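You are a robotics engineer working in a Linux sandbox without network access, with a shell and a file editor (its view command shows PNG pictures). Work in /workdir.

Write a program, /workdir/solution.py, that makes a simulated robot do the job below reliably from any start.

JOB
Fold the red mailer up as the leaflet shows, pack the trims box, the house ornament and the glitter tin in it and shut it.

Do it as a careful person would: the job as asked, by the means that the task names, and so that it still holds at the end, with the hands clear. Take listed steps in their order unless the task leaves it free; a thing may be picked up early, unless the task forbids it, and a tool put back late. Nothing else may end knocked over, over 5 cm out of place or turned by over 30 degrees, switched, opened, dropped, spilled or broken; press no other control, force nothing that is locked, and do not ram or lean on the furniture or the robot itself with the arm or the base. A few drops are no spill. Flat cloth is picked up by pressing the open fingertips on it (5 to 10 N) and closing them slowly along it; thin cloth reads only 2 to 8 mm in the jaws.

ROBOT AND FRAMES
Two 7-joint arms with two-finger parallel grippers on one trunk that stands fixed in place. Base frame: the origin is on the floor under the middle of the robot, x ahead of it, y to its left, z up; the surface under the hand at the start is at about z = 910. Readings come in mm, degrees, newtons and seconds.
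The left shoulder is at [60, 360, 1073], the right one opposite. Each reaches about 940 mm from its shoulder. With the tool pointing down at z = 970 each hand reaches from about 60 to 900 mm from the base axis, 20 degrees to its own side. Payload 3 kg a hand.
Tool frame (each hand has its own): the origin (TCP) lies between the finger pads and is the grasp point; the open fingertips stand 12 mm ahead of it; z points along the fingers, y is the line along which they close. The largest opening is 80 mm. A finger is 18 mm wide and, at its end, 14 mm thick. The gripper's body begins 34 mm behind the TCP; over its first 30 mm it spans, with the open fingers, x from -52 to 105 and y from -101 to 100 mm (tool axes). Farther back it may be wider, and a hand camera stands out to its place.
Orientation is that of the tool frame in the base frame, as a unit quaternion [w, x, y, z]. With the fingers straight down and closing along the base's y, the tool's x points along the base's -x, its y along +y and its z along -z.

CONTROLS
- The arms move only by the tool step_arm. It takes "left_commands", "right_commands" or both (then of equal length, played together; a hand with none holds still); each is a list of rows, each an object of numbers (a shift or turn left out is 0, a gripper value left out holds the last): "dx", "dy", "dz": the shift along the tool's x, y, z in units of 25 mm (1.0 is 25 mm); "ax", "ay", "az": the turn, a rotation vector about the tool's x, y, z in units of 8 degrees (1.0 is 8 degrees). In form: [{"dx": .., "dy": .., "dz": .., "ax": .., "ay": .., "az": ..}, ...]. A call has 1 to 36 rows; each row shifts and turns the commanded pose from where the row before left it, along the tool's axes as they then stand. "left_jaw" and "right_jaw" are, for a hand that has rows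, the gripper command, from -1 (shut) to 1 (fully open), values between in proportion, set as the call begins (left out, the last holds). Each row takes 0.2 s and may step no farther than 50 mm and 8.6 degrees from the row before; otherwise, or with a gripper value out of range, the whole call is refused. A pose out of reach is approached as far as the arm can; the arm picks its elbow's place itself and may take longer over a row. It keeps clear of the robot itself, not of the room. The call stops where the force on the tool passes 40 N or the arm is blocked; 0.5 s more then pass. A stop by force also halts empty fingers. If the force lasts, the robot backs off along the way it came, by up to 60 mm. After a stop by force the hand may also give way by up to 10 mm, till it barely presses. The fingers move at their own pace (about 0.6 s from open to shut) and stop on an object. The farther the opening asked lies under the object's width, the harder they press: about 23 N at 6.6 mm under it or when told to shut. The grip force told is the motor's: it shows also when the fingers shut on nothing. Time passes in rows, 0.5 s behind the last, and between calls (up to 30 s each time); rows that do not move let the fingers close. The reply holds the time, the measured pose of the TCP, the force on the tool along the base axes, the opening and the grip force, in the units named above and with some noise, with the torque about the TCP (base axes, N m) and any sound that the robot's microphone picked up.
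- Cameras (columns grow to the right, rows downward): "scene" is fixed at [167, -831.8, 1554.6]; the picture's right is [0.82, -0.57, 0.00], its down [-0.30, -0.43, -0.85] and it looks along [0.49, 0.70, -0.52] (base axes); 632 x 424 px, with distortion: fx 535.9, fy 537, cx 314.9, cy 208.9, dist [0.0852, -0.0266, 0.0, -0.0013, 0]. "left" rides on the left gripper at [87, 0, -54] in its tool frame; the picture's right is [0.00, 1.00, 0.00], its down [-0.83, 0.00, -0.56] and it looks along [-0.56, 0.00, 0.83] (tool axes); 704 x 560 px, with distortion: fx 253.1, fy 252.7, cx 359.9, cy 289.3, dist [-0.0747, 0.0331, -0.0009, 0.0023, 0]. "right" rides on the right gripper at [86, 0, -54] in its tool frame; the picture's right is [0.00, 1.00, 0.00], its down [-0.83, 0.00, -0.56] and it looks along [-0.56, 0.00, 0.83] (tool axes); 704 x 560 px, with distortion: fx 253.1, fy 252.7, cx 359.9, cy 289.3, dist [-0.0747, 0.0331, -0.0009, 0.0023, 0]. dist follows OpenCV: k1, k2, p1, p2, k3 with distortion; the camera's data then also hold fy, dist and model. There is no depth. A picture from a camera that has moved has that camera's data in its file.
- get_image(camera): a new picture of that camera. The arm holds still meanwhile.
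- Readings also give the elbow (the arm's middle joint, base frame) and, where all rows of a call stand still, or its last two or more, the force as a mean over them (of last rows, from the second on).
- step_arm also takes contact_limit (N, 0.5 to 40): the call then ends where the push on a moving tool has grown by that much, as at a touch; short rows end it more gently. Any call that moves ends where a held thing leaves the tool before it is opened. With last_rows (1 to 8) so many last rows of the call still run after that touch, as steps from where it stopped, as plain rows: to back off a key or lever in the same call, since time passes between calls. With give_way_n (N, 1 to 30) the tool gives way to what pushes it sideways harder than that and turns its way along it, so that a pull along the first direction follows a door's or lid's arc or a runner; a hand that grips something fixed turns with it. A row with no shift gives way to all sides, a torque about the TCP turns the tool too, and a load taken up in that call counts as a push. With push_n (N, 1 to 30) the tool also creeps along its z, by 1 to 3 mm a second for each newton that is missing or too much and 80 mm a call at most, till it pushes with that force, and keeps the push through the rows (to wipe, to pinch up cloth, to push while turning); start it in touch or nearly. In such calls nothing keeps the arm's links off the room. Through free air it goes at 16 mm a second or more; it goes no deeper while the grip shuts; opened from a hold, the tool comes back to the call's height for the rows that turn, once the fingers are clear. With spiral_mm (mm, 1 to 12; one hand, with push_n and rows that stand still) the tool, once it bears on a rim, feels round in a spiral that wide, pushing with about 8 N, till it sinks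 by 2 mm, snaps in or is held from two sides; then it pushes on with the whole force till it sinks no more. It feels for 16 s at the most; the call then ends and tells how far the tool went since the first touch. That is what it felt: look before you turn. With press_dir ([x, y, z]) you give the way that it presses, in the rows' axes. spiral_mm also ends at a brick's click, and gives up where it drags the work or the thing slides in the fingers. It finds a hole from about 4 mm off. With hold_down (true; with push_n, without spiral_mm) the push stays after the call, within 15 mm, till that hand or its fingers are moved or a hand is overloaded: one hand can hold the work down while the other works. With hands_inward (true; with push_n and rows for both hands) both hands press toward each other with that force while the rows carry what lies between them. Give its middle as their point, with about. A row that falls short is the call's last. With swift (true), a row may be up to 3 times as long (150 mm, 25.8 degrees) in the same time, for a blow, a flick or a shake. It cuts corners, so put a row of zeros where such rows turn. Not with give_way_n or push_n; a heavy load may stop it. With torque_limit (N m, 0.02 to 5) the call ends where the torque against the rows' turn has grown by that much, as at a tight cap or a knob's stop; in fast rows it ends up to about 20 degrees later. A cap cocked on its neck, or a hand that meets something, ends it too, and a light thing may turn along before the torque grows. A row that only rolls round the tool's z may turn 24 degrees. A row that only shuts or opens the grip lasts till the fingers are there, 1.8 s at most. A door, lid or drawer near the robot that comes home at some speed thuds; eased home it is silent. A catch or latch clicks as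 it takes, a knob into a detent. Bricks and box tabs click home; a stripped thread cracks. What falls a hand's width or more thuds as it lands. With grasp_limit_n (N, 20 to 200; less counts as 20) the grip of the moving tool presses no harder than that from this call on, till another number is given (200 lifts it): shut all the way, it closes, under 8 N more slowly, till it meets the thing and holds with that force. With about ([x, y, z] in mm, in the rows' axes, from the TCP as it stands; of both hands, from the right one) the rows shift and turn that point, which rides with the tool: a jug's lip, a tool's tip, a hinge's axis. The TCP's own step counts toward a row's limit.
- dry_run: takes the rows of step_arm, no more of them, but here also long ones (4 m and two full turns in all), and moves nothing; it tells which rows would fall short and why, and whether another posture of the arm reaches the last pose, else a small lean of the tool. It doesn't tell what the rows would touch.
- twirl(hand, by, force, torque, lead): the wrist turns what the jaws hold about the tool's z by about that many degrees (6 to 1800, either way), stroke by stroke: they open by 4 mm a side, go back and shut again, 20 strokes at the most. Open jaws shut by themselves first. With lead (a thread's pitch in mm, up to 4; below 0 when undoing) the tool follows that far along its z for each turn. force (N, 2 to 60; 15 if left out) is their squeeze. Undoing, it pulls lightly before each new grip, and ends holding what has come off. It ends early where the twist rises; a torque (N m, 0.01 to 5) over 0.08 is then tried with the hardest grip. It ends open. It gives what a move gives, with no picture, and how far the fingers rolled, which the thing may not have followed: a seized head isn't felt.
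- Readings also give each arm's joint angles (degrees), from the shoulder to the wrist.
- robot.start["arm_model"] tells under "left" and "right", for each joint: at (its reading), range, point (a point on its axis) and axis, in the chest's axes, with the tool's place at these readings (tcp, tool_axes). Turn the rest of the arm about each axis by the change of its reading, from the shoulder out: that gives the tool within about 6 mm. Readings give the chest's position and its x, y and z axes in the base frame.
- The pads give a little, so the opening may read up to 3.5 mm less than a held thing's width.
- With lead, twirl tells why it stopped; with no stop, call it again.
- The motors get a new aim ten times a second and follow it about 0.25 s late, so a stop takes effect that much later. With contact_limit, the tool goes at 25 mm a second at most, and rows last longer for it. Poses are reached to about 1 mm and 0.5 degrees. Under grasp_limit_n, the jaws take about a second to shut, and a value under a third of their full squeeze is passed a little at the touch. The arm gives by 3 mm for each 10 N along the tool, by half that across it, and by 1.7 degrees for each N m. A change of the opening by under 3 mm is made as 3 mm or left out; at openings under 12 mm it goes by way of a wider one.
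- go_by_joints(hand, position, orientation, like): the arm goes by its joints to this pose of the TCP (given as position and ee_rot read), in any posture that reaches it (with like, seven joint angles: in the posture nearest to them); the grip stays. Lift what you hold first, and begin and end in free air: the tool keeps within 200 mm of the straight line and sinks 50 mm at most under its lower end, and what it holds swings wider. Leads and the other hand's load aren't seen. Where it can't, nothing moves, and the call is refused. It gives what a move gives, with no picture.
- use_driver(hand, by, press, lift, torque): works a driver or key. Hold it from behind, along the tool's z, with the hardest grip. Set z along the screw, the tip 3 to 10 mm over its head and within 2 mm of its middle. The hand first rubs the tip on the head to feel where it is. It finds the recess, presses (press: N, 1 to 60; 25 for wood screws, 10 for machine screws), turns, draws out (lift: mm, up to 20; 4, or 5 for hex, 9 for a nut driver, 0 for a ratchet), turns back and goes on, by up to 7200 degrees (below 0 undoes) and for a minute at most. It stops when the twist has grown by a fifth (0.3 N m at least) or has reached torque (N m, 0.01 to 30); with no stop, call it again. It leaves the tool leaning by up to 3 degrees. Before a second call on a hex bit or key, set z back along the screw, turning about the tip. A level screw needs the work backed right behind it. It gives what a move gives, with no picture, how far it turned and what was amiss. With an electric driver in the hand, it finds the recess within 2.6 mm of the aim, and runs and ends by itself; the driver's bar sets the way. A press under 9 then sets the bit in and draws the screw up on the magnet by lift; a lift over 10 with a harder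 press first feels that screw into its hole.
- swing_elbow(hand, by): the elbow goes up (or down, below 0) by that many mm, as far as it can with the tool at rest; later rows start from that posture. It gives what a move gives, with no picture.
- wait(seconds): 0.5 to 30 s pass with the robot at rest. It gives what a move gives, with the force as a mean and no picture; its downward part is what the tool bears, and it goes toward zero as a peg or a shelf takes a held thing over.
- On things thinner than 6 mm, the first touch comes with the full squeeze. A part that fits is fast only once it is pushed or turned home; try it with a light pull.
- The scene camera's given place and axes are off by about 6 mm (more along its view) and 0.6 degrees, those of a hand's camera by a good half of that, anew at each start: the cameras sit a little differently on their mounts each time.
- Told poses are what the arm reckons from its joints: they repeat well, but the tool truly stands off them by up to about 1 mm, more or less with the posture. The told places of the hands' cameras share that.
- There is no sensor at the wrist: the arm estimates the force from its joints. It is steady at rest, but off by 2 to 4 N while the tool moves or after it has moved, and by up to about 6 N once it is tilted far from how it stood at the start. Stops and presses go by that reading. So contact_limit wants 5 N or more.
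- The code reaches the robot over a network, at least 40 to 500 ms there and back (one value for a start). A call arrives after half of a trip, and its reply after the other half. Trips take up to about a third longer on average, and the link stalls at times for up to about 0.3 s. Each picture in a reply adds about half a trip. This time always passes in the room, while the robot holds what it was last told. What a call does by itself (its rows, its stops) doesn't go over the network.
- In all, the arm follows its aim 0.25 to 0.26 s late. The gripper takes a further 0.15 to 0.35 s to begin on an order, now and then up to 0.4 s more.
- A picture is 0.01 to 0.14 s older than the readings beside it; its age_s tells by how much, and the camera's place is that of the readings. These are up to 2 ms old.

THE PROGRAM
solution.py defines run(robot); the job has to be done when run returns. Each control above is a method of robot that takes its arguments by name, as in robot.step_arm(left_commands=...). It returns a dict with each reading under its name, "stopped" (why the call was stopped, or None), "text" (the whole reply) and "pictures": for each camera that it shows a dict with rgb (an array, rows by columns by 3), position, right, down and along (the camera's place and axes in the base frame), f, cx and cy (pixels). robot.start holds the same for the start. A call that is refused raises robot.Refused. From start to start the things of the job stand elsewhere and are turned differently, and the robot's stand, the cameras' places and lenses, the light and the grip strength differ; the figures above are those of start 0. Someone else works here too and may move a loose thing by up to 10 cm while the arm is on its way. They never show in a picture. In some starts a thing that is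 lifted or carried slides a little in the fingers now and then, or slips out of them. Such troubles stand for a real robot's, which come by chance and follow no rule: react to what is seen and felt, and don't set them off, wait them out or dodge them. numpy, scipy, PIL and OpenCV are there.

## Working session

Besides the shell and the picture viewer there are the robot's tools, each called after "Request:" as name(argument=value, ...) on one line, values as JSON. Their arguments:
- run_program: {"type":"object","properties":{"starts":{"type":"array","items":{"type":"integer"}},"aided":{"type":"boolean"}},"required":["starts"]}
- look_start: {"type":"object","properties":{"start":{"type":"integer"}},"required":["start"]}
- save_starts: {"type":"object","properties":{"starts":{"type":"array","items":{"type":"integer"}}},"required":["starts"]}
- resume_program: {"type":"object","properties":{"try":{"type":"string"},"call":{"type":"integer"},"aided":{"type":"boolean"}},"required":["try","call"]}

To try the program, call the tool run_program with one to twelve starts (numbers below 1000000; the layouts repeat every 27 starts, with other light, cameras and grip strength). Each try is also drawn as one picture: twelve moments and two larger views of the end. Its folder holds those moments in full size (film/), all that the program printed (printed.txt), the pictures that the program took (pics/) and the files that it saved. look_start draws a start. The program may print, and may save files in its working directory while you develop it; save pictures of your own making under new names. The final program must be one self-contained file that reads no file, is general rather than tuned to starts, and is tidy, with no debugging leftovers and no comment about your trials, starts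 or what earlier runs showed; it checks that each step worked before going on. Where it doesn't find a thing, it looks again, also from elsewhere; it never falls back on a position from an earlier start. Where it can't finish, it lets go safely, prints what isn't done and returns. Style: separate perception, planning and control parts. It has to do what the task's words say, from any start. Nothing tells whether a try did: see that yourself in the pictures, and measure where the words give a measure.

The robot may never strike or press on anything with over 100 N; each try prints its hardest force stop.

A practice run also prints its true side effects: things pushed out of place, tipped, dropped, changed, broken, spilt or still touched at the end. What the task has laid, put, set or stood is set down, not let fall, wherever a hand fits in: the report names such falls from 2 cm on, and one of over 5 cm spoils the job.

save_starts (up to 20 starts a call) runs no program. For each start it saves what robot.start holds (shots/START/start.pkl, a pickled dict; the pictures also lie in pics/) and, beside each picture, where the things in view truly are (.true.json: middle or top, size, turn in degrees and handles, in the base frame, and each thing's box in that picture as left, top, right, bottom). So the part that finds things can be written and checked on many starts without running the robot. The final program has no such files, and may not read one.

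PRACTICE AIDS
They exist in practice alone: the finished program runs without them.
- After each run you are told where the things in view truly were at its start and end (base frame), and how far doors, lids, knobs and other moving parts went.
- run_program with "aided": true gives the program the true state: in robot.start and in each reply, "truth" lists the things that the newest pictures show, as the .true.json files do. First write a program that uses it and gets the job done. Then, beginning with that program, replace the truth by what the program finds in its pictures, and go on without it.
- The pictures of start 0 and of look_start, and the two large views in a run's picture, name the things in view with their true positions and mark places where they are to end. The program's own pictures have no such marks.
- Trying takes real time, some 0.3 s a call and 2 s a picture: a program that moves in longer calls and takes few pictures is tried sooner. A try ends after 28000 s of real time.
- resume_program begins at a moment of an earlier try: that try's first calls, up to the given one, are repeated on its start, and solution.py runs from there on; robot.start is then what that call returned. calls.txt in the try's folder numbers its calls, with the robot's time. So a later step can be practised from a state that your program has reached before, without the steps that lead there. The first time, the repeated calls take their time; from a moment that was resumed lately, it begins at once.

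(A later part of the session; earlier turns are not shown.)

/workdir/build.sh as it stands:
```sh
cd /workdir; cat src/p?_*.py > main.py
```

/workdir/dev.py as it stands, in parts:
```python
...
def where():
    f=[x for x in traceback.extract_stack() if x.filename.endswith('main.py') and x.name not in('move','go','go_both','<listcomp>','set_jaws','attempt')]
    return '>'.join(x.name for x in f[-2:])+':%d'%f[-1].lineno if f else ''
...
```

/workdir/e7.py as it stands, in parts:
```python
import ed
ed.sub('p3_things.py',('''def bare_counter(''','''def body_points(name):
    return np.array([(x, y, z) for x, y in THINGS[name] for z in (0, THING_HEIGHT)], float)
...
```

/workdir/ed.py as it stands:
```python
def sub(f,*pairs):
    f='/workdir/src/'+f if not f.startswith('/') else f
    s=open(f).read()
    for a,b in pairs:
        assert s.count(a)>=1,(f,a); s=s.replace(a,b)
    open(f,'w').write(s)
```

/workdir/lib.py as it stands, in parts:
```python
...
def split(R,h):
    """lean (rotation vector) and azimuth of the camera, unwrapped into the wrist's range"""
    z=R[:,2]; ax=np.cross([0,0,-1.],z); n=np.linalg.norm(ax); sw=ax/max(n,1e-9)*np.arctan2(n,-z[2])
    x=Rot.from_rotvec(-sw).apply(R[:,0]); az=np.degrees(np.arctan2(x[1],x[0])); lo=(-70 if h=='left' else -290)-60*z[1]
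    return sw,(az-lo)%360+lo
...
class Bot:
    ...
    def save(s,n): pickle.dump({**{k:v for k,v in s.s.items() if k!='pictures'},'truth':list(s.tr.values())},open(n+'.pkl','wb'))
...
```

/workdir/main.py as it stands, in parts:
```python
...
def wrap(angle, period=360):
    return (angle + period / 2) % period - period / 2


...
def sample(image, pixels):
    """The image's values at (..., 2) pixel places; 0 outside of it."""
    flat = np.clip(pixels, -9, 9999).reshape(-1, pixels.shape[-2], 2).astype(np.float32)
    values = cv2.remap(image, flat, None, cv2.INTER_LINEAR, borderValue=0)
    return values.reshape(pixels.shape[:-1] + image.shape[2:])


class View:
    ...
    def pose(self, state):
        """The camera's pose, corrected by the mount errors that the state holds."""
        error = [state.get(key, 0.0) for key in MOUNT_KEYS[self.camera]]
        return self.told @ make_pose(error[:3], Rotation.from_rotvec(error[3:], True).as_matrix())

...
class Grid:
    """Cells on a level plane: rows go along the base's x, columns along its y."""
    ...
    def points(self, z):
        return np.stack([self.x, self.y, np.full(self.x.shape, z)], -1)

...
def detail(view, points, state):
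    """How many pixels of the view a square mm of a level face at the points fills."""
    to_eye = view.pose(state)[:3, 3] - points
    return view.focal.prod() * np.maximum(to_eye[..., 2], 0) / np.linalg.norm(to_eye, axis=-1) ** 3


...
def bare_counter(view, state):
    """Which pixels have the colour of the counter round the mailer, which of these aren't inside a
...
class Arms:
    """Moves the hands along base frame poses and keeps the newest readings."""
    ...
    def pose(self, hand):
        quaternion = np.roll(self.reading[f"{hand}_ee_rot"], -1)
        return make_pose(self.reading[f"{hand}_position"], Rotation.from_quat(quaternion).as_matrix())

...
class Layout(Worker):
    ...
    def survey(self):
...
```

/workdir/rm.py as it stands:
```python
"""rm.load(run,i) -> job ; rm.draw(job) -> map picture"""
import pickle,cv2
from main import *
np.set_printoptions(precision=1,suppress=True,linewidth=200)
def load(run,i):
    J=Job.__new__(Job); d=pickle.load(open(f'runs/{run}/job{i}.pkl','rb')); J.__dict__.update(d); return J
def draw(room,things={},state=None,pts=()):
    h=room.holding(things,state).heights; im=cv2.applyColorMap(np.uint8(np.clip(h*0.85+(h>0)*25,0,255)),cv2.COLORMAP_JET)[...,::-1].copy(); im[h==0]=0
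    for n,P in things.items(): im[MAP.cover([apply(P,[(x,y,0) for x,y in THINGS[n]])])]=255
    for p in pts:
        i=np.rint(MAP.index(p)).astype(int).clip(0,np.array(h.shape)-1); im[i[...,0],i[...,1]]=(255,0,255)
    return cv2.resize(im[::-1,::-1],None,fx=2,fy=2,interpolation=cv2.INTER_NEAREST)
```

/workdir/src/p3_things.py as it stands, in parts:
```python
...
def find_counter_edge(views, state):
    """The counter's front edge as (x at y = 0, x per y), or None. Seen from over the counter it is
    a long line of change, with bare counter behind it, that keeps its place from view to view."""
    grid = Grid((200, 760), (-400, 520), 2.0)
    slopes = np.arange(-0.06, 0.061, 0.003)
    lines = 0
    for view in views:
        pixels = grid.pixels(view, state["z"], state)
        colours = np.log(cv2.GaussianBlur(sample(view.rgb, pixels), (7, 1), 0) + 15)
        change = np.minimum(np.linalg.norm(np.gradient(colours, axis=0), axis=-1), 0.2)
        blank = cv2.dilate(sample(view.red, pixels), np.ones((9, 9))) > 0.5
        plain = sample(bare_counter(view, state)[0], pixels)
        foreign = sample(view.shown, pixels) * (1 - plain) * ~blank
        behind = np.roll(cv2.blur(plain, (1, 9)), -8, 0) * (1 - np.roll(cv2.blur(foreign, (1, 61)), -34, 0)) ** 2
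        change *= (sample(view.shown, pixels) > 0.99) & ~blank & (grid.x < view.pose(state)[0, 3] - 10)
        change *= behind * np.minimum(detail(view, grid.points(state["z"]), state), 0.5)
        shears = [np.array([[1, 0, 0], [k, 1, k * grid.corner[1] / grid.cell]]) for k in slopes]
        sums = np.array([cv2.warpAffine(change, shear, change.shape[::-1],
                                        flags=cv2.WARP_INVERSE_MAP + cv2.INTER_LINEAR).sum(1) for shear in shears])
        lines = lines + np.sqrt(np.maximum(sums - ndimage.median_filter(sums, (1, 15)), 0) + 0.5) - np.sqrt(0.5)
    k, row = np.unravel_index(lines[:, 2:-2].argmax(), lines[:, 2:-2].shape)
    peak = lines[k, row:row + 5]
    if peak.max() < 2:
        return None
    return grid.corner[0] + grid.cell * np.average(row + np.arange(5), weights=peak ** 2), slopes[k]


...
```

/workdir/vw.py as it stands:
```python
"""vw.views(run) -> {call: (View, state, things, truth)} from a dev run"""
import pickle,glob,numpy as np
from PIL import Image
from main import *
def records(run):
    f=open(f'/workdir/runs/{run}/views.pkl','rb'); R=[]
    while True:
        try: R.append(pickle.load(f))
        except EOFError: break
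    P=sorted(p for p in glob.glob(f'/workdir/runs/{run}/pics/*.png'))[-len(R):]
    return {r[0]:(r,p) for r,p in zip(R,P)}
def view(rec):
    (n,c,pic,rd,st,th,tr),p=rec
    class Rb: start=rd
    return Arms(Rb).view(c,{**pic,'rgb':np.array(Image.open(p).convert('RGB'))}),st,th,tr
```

```bash
cd /workdir; grep -avE "stand_by|glance" runs/151_start114/log.txt | sed -E 's/ \| \[.*//' | cut -c1-190 | sed -n 71,90p; grep -a -n "tablet" runs/151_start117/log.txt | head -5| cut -c1-200;  python t31.py 151 2>&1 | head -20; cat t31.py; grep -a -A40 "TROUBLE #481" runs/151_start115/log.txt | grep -avE "stand_by|glance" | sed -E 's/ \| \[.*//' | cut -c1-150 | head -16
```

```text
  .#119 t=136 lay_out>slide:2104 r p[ 442 -113  931] F[ 0  1 -1] w30.4 g0 l p[572 215 928] F[-1  1 -1] w29.8 g0 
  .#120 t=137 lay_out>slide:2106 r p[ 441 -114  986] F[0 1 0] w30.4 g0 l p[572 214 983] F[ 1 -1 -1] w29.8 g0 
  .#122 t=144 overlook>travel:1807 r p[ 505  -84 1136] F[-1  2  1] w30.4 g0 l p[ 504  219 1133] F[ 2  2 -1] w29.8 g0 
== TROUBLE #124 the blank can't be slid from where it lies
 #137 trims box True [ 735 -162 -176] err (array([ 1.2, -2. ,  0. ,  0.4]), 0) [313.2 208.    9. ]
 #149 house ornament True [ 720 -281 -179] err (array([ 0.7, -1.5,  0. , -0. ]), 0) [417.7 147.    9. ]
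 #161 glitter tin True [871 -54  43] err (array([ 1.2, -0.9,  0. , 31. ]), 0) [268.3 375.1   9. ]
  .#163 t=211 overlook>travel:1807 r p[ 506  -83 1134] F[-1  0  1] w30.4 g0 l p[ 506  219 1136] F[ 2  0 -1] w29.8 g0 
== TROUBLE #165 the blank can't be slid from where it lies
 #178 trims box True [ 735 -162 -176] err (array([ 1.2, -1.9,  0. ,  0.4]), 0) [313.1 207.8   9. ]
 #190 house ornament True [ 720 -282 -179] err (array([ 0.9, -1.6,  0. , -0.1]), 0) [417.5 146.8   9. ]
 #202 glitter tin True [871 -54  42] err (array([ 1. , -0.9,  0. , 30.4]), 0) [268.1 374.9   9. ]
  .#204 t=278 overlook>travel:1807 r p[ 506  -83 1134] F[0 1 1] w30.4 g0 l p[ 506  219 1135] F[2 1 0] w29.8 g0 
== TROUBLE #206 the blank can't be slid from where it lies
 #219 trims box True [ 735 -162 -176] err (array([ 1.3, -2. ,  0. ,  0.3]), 0) [313.3 208.    9. ]
 #231 house ornament True [ 720 -282 -179] err (array([ 0.9, -1.6,  0. , -0. ]), 0) [417.8 147.    9. ]
 #243 glitter tin True [871 -54  43] err (array([ 1. , -0.8,  0. , 31.1]), 0) [268.4 375.1   9. ]
  .#245 t=344 overlook>travel:1807 r p[ 506  -84 1136] F[-1  1  0] w30.4 g0 l p[ 507  220 1135] F[ 0  0 -2] w29.8 g0 
== TROUBLE #247 the blank can't be slid from where it lies
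 #260 trims box True [ 735 -162 -176] err (array([ 1.2, -2.1,  0. ,  0.3]), 0) [313.2 208.1   9. ]
Traceback (most recent call last):
  File "/workdir/t31.py", line 4, in <module>
    R=vw.records(run); seen=[]
  File "/workdir/vw.py", line 6, in records
    f=open(f'/workdir/runs/{run}/views.pkl','rb'); R=[]
FileNotFoundError: [Errno 2] No such file or directory: '/workdir/runs/151/views.pkl'
"""when did bystanders move: from the truth beside the pictures"""
import sys,vw,numpy as np
for run in sys.argv[1:]:
    R=vw.records(run); seen=[]
    for n,(r,p) in R.items():
        for t in r[6] or []:
            if any(k in t['name'] for k in ('tree','tablet','gable','window','holder','leaflet')):
                c=np.array(t['centre']); key=t['name']
                if not any(s[0]==key and np.linalg.norm(s[1]-c)<2.5 for s in seen):
                    seen.append((key,c))
                    if n>22: print(run,n,key,c.round(),round(t['yaw']),t.get('tilt'))
== TROUBLE #481 stopped in row 4 (right hand): the force on the tool changed by as much as was asked
  .#482 t=788 map_obstacle>go_back:1640 r p[ 512 -279  959] F[-1  1 -1] w69.7 g0 
  .#484 t=791 map_obstacle>go_back:1640 r p[ 508 -276 1021] F[-1  0  0] w69.7 g0 
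 #492 house ornament True [ 510 -281   54] err (array([-0.6, -0.1,  0. ,  0.2]), 0) [379.9 -60.3   9. ]
 #500 house ornament True [ 510 -281   54] err (array([-0.6, -0.2,  0. ,  0.2]), 0) [379.9 -60.3   9. ]
  .#506 t=828 pick_up>come_over:1920 r p[ 479 -279 1020] F[-1 -1  0] w69.7 g0 
 #507 house ornament True [ 511 -279   55] err (array([0.3, 1.7, 0. , 0.8]), 0) [379.9 -60.3   9. ]
  .#509 t=831 pick_up>grip:1958 r p[ 498 -278  962] F[0 0 0] w69.7 g0 
 #510 house ornament True [ 508 -278   55] err (array([-2.6,  3.3,  0. ,  0.8]), 0) [379.9 -60.3   9. ]
  .#511 t=834 pick_up>grip:1960 r p[ 508 -281  934] F[-2  1  0] w69.7 g0 
  .#512 t=836 pick_up>grip:1961 r p[ 508 -281  934] F[-2  1  4] w49.6 g29  HELD[ 0.8 -1.3 17.9] tilt 0
  .#513 MOVED house ornament [ 517 -284  919   67] -> [ 506 -282  947   67    0] since 512
  .#513 t=838 pick_up>grip:1962 r p[ 497 -280  962] F[ 0 -1 -1] w49.6 g29  HELD[ 1.  -1.2 17.7] tilt 0
  .#517 MOVED house ornament [ 506 -282  947   67] -> [ 659 -186  949  148    0] since 513
  .#517 t=846 park>carry:2025 r p[ 656 -195  963] F[-1  0 -1] w49.6 g29  HELD[ 0.9 -0.3 16.9] tilt 0
  .#518 MOVED house ornament [ 659 -186  949  148] -> [ 663 -174  919  149    0] since 517
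```

View /workdir/runs/151_start114/film.png

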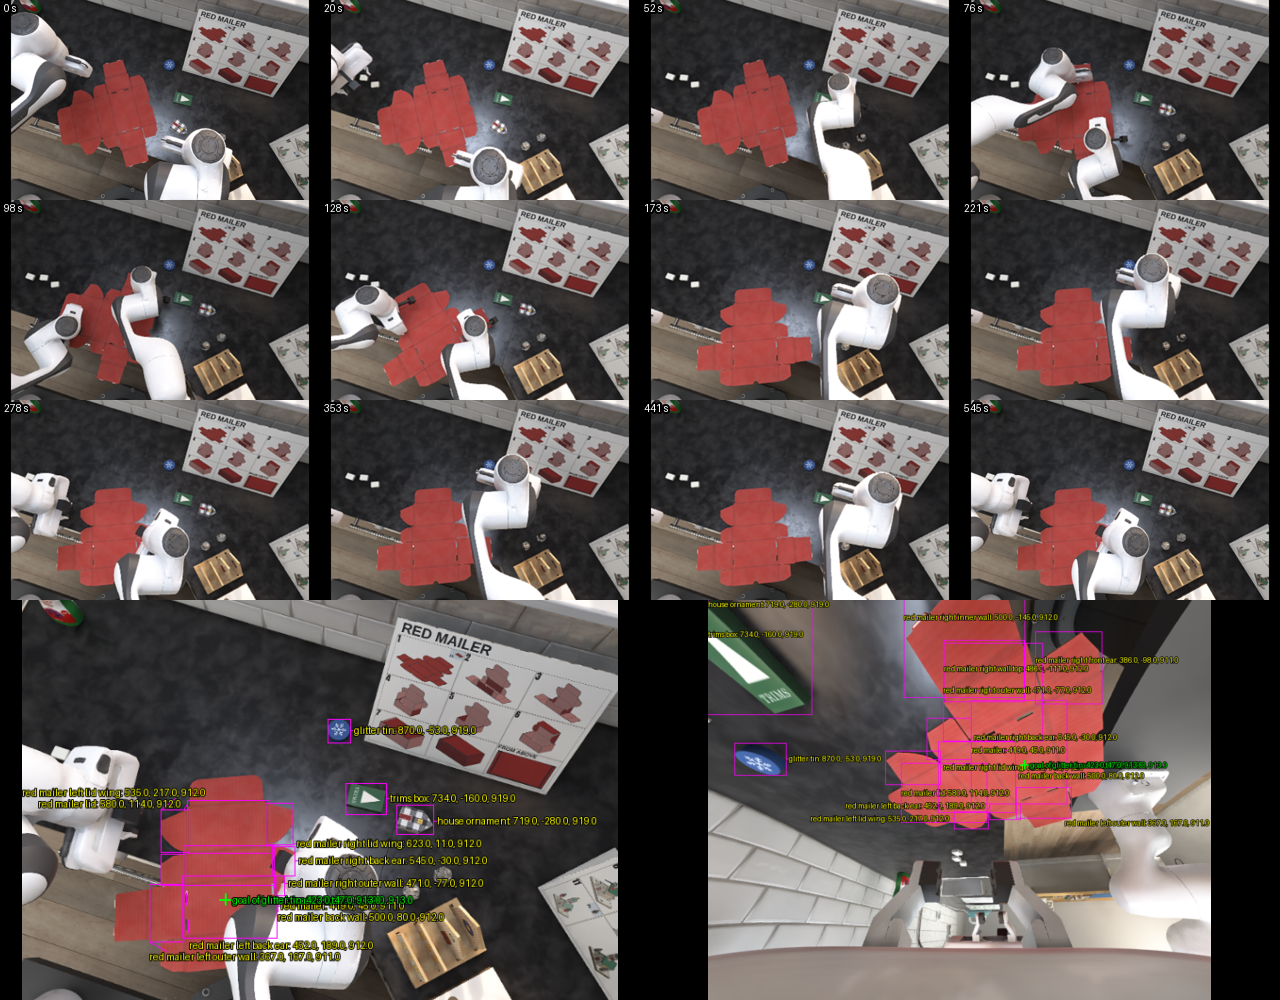

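```bash
cd /workdir; cat > t46.py <<'E'
import sys,glob,pickle
from rm import *
for d in sorted(glob.glob('runs/151_*')):
    J=load(d[5:],1); print(d[9:],np.round(J.room.edge,3).tolist(),J.work_pose[:2,3],end=' | ')
E
python t46.py; echo; python t31.py 151_start117; grep -n "edge" t*.py | grep -l find_counter t*.py
```

```text
start108 [408.308, 0.0] [501.3 125. ] | start109 [505.958, 0.0] [599.  60.] | start110 [455.965, 0.0] [549. 195.] | start111 [455.625, 0.0] [548.6  80. ] | start112 [507.521, 0.0] [600.5 140. ] | start113 [456.819, 0.0] [549.8 130. ] | start114 [317.416, -0.006] [410.1  55. ] | start115 [457.168, -0.009] [549.3  95. ] | start116 [505.953, 0.0] [599. 140.] | start117 [456.299, 0.0] [549.3 195. ] | start118 [507.445, 0.0] [600.4 195. ] | start119 [457.956, 0.0] [551. 195.] | 
151_start117 463 leaflet [ 964. -275. 1043.] -90 0
151_start117 489 snowy tree [ 618. -310.  957.] -90 0
t10.py
t12.py
```

```bash
cd /workdir; ls runs/*/survey.pkl | wc -l; cat > t47.py <<'E'
import sys,glob,pickle
from rm import *
import main
from PIL import Image
def views_of(d):
    raw,_=pickle.load(open(d+'/survey.pkl','rb'))
    J=load(d[5:],1); vs=[]
    for c,p,rd in raw[:10]:
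        class Rb: start=rd
        vs.append(Arms(Rb).view(c,p))
    return vs,J
if __name__=='__main__':
    vs,J=views_of('runs/'+sys.argv[1]); state=J.world.state
    grid = Grid((200, 760), (-400, 520), 2.0); ims=[]
    for view in vs:
        pixels = grid.pixels(view, state["z"], state)
        colours = np.log(cv2.GaussianBlur(sample(view.rgb, pixels), (7, 1), 0) + 15)
        change = np.minimum(np.linalg.norm(np.gradient(colours, axis=0), axis=-1), 0.2)
        blank = cv2.dilate(sample(view.red, pixels), np.ones((9, 9))) > 0.5
        plain = sample(bare_counter(view, state)[0], pixels)
        foreign = sample(view.shown, pixels) * (1 - plain) * ~blank
        behind = np.roll(cv2.blur(plain, (1, 9)), -8, 0) * (1 - np.roll(cv2.blur(foreign, (1, 61)), -34, 0)) ** 2
        change *= (sample(view.shown, pixels) > 0.99) & ~blank & (grid.x < view.pose(state)[0, 3] - 10)
        change *= behind * np.minimum(detail(view, grid.points(state["z"]), state), 0.5)
        s=change.sum(1); s=s-ndimage.median_filter(s,15)
        print(view.camera,view.told[:3,3],[(int(grid.x[i,0]),round(float(s[i]),1)) for i in np.argsort(-s)[:4]])
        im=np.clip(sample(view.rgb,pixels)*1.5,0,255); im[...,1]=np.maximum(im[...,1],np.clip(change*5000,0,255)); ims.append(np.uint8(im[::-1,::-1]))
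    ims+=[ims[0]*0]*2
    Image.fromarray(np.vstack([np.hstack(ims[i:i+3]) for i in (0,3,6,9)])).save('m1.png')
E
python t47.py 151_start114
```

```text
132
scene [ 417.6 -164.9 2016.5] [(320, 2.5), (314, 2.0), (316, 1.9), (318, 1.6)]
right [ 408.  -241.2 1253.6] [(358, 2.7), (354, 2.1), (320, 2.1), (356, 1.8)]
left [ 548.5  250.3 1247.1] [(538, 0.3), (534, 0.3), (536, 0.3), (490, 0.2)]
right [ 539.8 -137.7 1156.8] [(318, 2.1), (316, 2.1), (314, 2.0), (456, 1.0)]
left [ 539.9  360.  1157.1] [(318, 5.2), (316, 5.1), (314, 4.8), (346, 1.9)]
right [ 320.9  -46.7 1105.3] [(200, 0.0), (202, 0.0), (204, 0.0), (206, 0.0)]
left [ 321.8  268.4 1103.9] [(200, 0.0), (202, 0.0), (204, 0.0), (206, 0.0)]
right [ 540.7  -80.  1225.1] [(296, 3.5), (298, 3.5), (294, 3.4), (458, 2.9)]
left [ 540.1  301.1 1224.8] [(456, 6.7), (454, 6.6), (458, 6.6), (460, 3.7)]
scene [ 417.6 -164.9 2016.5] [(320, 0.2), (318, 0.2), (322, 0.1), (408, 0.1)]
```

View /workdir/m1.png

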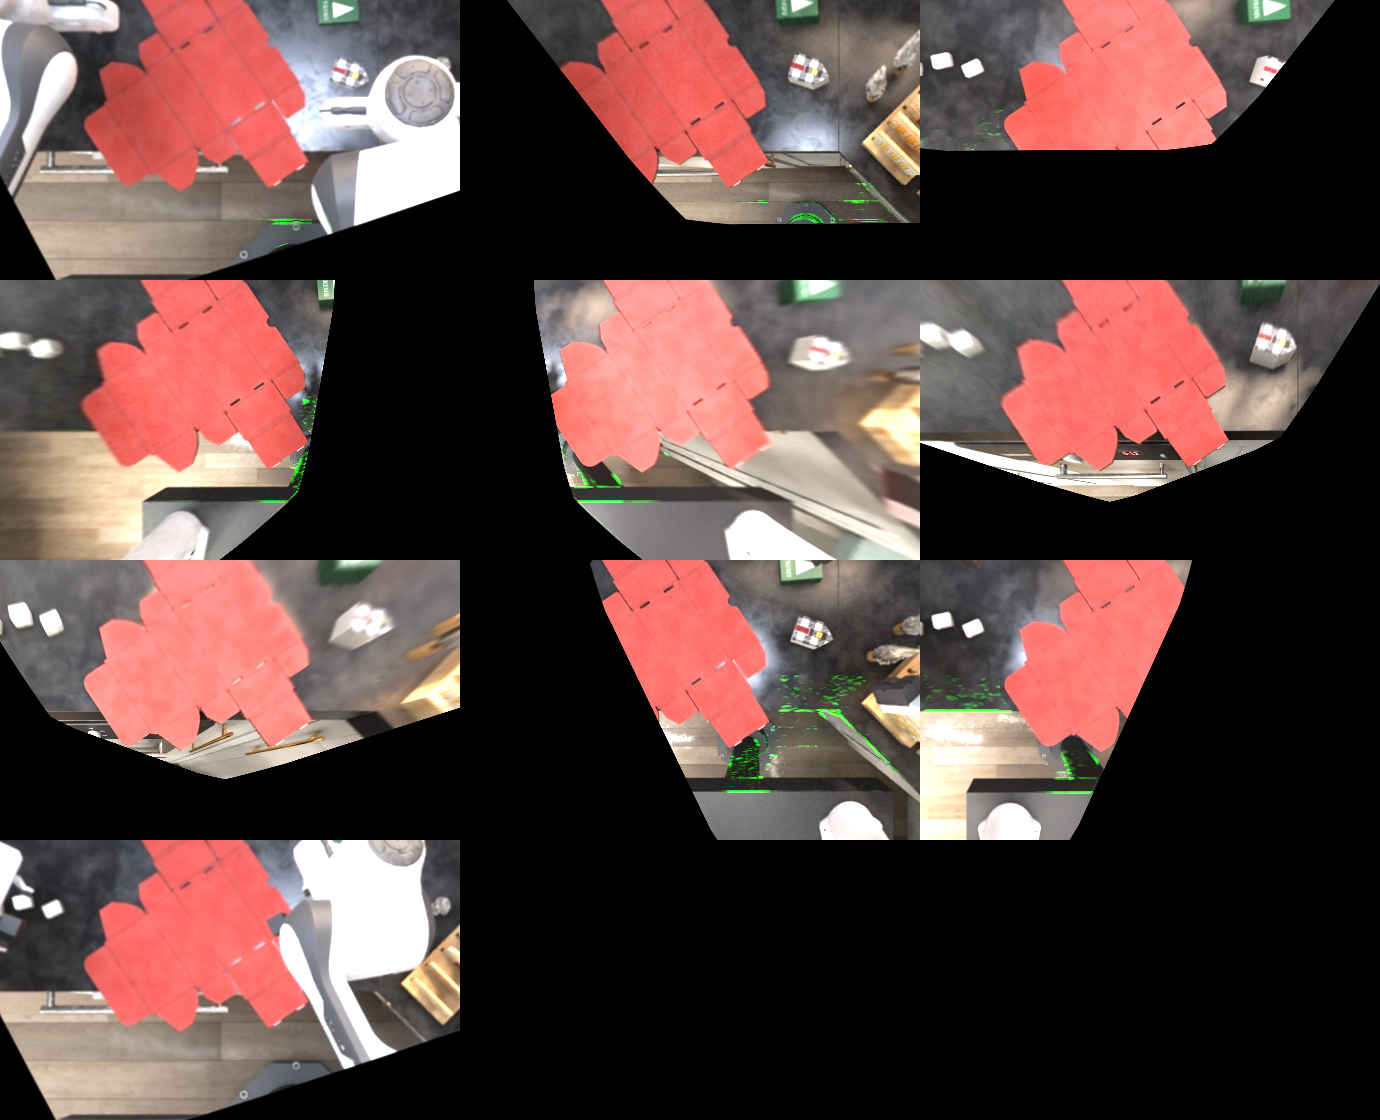

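```bash
cd /workdir; cat > t48.py <<'E'
import sys,glob,pickle
from rm import *
from t47 import views_of
from multiprocessing import Pool
def one(d):
    try: vs,J=views_of(d)
    except Exception as e: return None
    state=J.world.state
    grid = Grid((200, 760), (-400, 520), 2.0); slopes = np.arange(-0.06, 0.061, 0.003); out=[]
    for view in vs:
        pixels = grid.pixels(view, state["z"], state)
        colours = np.log(cv2.GaussianBlur(sample(view.rgb, pixels), (7, 1), 0) + 15)
        change = np.minimum(np.linalg.norm(np.gradient(colours, axis=0), axis=-1), 0.2)
        blank = cv2.dilate(sample(view.red, pixels), np.ones((9, 9))) > 0.5
        plain = sample(bare_counter(view, state)[0], pixels)
        shown=sample(view.shown, pixels)
        out.append(dict(change=np.float16(change),blank=blank,plain=np.float16(plain),shown=np.float16(shown),x=view.pose(state)[0,3],detail=np.float16(detail(view, grid.points(state["z"]), state))))
    pickle.dump((out,J.room.edge),open('/tmp/edge/'+d[5:]+'.pkl','wb'))
import os; os.makedirs('/tmp/edge',exist_ok=True)
Pool(4).map(one,[d[:-11] for d in glob.glob('runs/*/survey.pkl')])
E
timeout 570 python t48.py; ls /tmp/edge | wc -l
cat > t49.py <<'E'
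import sys,glob,pickle
from rm import *
from multiprocessing import Pool
grid = Grid((200, 760), (-400, 520), 2.0); slopes = np.arange(-0.06, 0.061, 0.003)
def line(change):
    shears = [np.array([[1, 0, 0], [k, 1, k * grid.corner[1] / grid.cell]]) for k in slopes]
    sums = np.array([cv2.warpAffine(change, shear, change.shape[::-1], flags=cv2.WARP_INVERSE_MAP + cv2.INTER_LINEAR).sum(1) for shear in shears])
    return np.sqrt(np.maximum(sums - ndimage.median_filter(sums, (1, 15)), 0) + 0.5) - np.sqrt(0.5)
def scores(f):
    V,edge=pickle.load(open(f,'rb')); V=[{k:(np.float32(a) if k!='blank' else a) for k,a in v.items()} for v in V]
    old=0; raw=0; nar=0
    for v in V:
        foreign = v['shown'] * (1 - v['plain']) * ~v['blank']
        near=np.roll(cv2.blur(v['plain'], (1, 9)), -8, 0)
        behind = near * (1 - np.roll(cv2.blur(foreign, (1, 61)), -34, 0)) ** 2
        c=v['change']*((v['shown']>0.99)&~v['blank']&(grid.x<v['x']-10))*np.minimum(v['detail'],0.5)
        old=old+line(np.float32(c*behind)); raw=raw+line(np.float32(c)); nar=nar+line(np.float32(c*near))
    seen=sum((v['shown']*~v['blank']).sum(1) for v in V); bare=sum((v['plain']*~v['blank']).sum(1) for v in V)
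    return f[10:-4],edge,old.max(0),raw.max(0),nar.max(0),seen,bare
if __name__=='__main__':
    pickle.dump(Pool(4).map(scores,sorted(glob.glob('/tmp/edge/*.pkl'))),open('/tmp/edge_scores.pkl','wb'))
E
timeout 500 python t49.py
```

```text
120
```

```bash
cd /workdir; cat > t50.py <<'E'
import pickle,numpy as np
from scipy import ndimage
S=pickle.load(open('/tmp/edge_scores.pkl','rb')); x=200+2*np.arange(len(S[0][2]))
lay={}
for n,e,*_ in S: lay.setdefault(int(n.split('start')[1])%27,[]).append(e[0])
true={k:round((np.median(v)-6)/50)*50+6 for k,v in lay.items()}
def band(a,lo,hi):
    c=np.r_[0,np.cumsum(a)]; i=np.arange(len(a)); return c[np.clip(i+hi,0,len(a))]-c[np.clip(i+lo,0,len(a))]
def ev(tag,f):
    r=[]
    for n,e,old,raw,nar,seen,bare in S:
        s=f(old,raw,nar,seen,bare); t=true[int(n.split('start')[1])%27]
        a=s[abs(x-t)<=8].max(); o=np.where(abs(x-t)>14,s,0); r.append((a/o.max(),n,int(x[o.argmax()]-t),a))
    r.sort(); print(tag,[(round(a,2),n[4:],d) for a,n,d,_ in r[:6]],'med %.1f minpeak %.2f'%(r[60][0],min(q[3] for q in r)))
def fb(seen,bare,lo,hi): return band(bare,lo,hi)/(band(seen,lo,hi)+1)
ev('old',lambda o,r,n,s,b:o)
for nm,k in (('old',0),('raw',1),('nar',2)):
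    ev(nm+'*behind^2',lambda *a:a[k]*fb(a[3],a[4],4,64)**2)
    ev(nm+'*step',lambda *a:a[k]*np.maximum(fb(a[3],a[4],3,40)-fb(a[3],a[4],-40,-3),0))
    ev(nm+'*step*behind',lambda *a:a[k]*np.maximum(fb(a[3],a[4],3,40)-fb(a[3],a[4],-40,-3),0)*fb(a[3],a[4],3,40))
    ev(nm+'*beh^2*front',lambda *a:a[k]*(1-fb(a[3],a[4],-40,-3))*fb(a[3],a[4],3,50)**2)
E
python t50.py
```

```text
old [(np.float64(0.89), 'start114', -138), (np.float64(1.28), 'start60', -154), (np.float64(1.56), 'start33', -16), (np.float64(1.6), 'start8', -24), (np.float64(1.63), 'start6', -16), (np.float64(1.63), 'start79', -16)] med 3.0 minpeak 3.15
old*behind^2 [(np.float64(1.56), 'start78', 24), (np.float64(1.62), 'start33', -16), (np.float64(1.64), 'start9', 16), (np.float64(1.66), 'start24', 24), (np.float64(1.68), 'start24', 22), (np.float64(1.7), 'start114', 16)] med 3.4 minpeak 1.56
old*step [(np.float64(1.38), 'start33', -16), (np.float64(1.5), 'start8', -24), (np.float64(1.52), 'start24', -18), (np.float64(1.57), 'start25', -16), (np.float64(1.58), 'start24', -16), (np.float64(1.65), 'start35', -28)] med 3.6 minpeak 0.55
old*step*behind [(np.float64(1.41), 'start33', -16), (np.float64(1.5), 'start24', -18), (np.float64(1.55), 'start8', -24), (np.float64(1.55), 'start24', -16), (np.float64(1.6), 'start25', -16), (np.float64(1.77), 'start114', 16)] med 3.7 minpeak 0.39
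old*beh^2*front [(np.float64(1.49), 'start33', -16), (np.float64(1.6), 'start8', -24), (np.float64(1.65), 'start24', -18), (np.float64(1.7), 'start24', -16), (np.float64(1.73), 'start79', -16), (np.float64(1.75), 'start25', -16)] med 3.5 minpeak 0.94
raw*behind^2 [(np.float64(1.23), 'start8', -52), (np.float64(1.25), 'start4', -24), (np.float64(1.27), 'start4', -24), (np.float64(1.28), 'start4', -24), (np.float64(1.28), 'start10', -30), (np.float64(1.32), 'start117', -36)] med 2.4 minpeak 1.70
raw*step [(np.float64(0.93), 'start10', -30), (np.float64(0.95), 'start10', -30), (np.float64(0.95), 'start10', -32), (np.float64(0.97), 'start10', -30), (np.float64(0.97), 'start10', -30), (np.float64(1.0), 'start10', -30)] med 2.5 minpeak 0.63
raw*step*behind [(np.float64(0.96), 'start10', -30), (np.float64(0.97), 'start10', -30), (np.float64(0.98), 'start10', -30), (np.float64(0.99), 'start10', -30), (np.float64(0.99), 'start10', -30), (np.float64(1.03), 'start10', -30)] med 2.8 minpeak 0.45
raw*beh^2*front [(np.float64(1.08), 'start10', -30), (np.float64(1.11), 'start10', -30), (np.float64(1.12), 'start8', -52), (np.float64(1.12), 'start10', -32), (np.float64(1.12), 'start10', -30), (np.float64(1.14), 'start10', -30)] med 2.4 minpeak 1.02
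nar*behind^2 [(np.float64(1.58), 'start25', -16), (np.float64(1.64), 'start78', 22), (np.float64(1.65), 'start9', 16), (np.float64(1.71), 'start24', 22), (np.float64(1.71), 'start33', -16), (np.float64(1.73), 'start79', -16)] med 3.4 minpeak 1.64
nar*step [(np.float64(1.26), 'start89', -184), (np.float64(1.39), 'start25', -16), (np.float64(1.46), 'start33', -16), (np.float64(1.55), 'start8', -22), (np.float64(1.57), 'start24', -24), (np.float64(1.68), 'start24', -16)] med 3.3 minpeak 0.57
nar*step*behind [(np.float64(1.41), 'start25', -16), (np.float64(1.5), 'start33', -16), (np.float64(1.56), 'start24', -18), (np.float64(1.59), 'start8', -22), (np.float64(1.62), 'start89', -184), (np.float64(1.64), 'start24', -16)] med 3.5 minpeak 0.40
nar*beh^2*front [(np.float64(1.54), 'start25', -16), (np.float64(1.58), 'start33', -16), (np.float64(1.66), 'start8', -22), (np.float64(1.71), 'start24', -24), (np.float64(1.75), 'start79', -16), (np.float64(1.79), 'start9', 16)] med 3.3 minpeak 0.99
```

```bash
cd /workdir; python - <<'E'
import ed
ed.sub('p3_things.py',
('''    lines = 0
    for view in views:''','''    lines, seen, bare = 0, 1, 0
    for view in views:'''),
('''        foreign = sample(view.shown, pixels) * (1 - plain) * ~blank
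        behind = np.roll(cv2.blur(plain, (1, 9)), -8, 0) * (1 - np.roll(cv2.blur(foreign, (1, 61)), -34, 0)) ** 2
        change *= (sample(view.shown, pixels) > 0.99) & ~blank & (grid.x < view.pose(state)[0, 3] - 10)
        change *= behind * np.minimum(detail(view, grid.points(state["z"]), state), 0.5)
''','''        shown = (sample(view.shown, pixels) > 0.99) & ~blank
        seen, bare = seen + shown.sum(1), bare + (plain * shown).sum(1)
        change *= np.roll(cv2.blur(plain, (1, 9)), -8, 0) * (shown & (grid.x < view.pose(state)[0, 3] - 10))
        change *= np.minimum(detail(view, grid.points(state["z"]), state), 0.5)
'''),
('''    k, row = np.unravel_index(lines[:, 2:-2]''','''    bare, seen = (np.roll(ndimage.uniform_filter1d(1.0 * counts, 61), -34) for counts in (bare, seen))
    lines *= (bare / seen) ** 2
    k, row = np.unravel_index(lines[:, 2:-2]'''),
('if peak.max() < 2:','if peak.max() < 1:'))
E
bash build.sh
cat > t51.py <<'E'
import glob
from t47 import *
from multiprocessing import Pool
def one(d):
    try: vs,J=views_of(d)
    except Exception: return None
    return d[5:],find_counter_edge(vs,J.world.state),J.room.edge
R=[r for r in Pool(4).map(one,[d[:-11] for d in glob.glob('runs/*/survey.pkl')]) if r]
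print(len(R),[r for r in R if r[1] is None or abs(r[1][0]-r[2][0])>1.5 or abs(r[1][1]-r[2][1])>0.004])
e=np.array([wrap(r[1][0]-6,50) for r in R if r[1]]); print(e.min(),e.max(), max(abs(r[1][1]) for r in R if r[1]))
E
timeout 570 python t51.py
python - <<'E'
import vw
R=vw.records('151_start117'); last=None
for n,(r,p) in R.items():
    T=sorted((tuple(round(a) for a in t['centre']),round(t['yaw'])) for t in r[6] or [] if 'tablet' in t['name'])
    if T and T!=last: print(n,r[1],T); last=T
E
```

```text
120 [('129_start66', (np.float64(456.6036722043483), np.float64(5.551115123125783e-17)), (np.float64(457.5799740759217), np.float64(-0.00599999999999995))), ('151_start114', (np.float64(456.9666735019914), np.float64(5.551115123125783e-17)), (np.float64(317.4158085930008), np.float64(-0.00599999999999995)))]
-1.6063338154843905 3.629104578293891 0.009000000000000064
11 right [((620, 460, 917), -66), ((635, 520, 917), -78)]
16 right [((620, 460, 917), -66), ((620, 580, 917), -90), ((635, 520, 917), -78)]
19 right [((620, 460, 917), -66), ((635, 520, 917), -78)]
42 right [((620, 460, 917), -66)]
```

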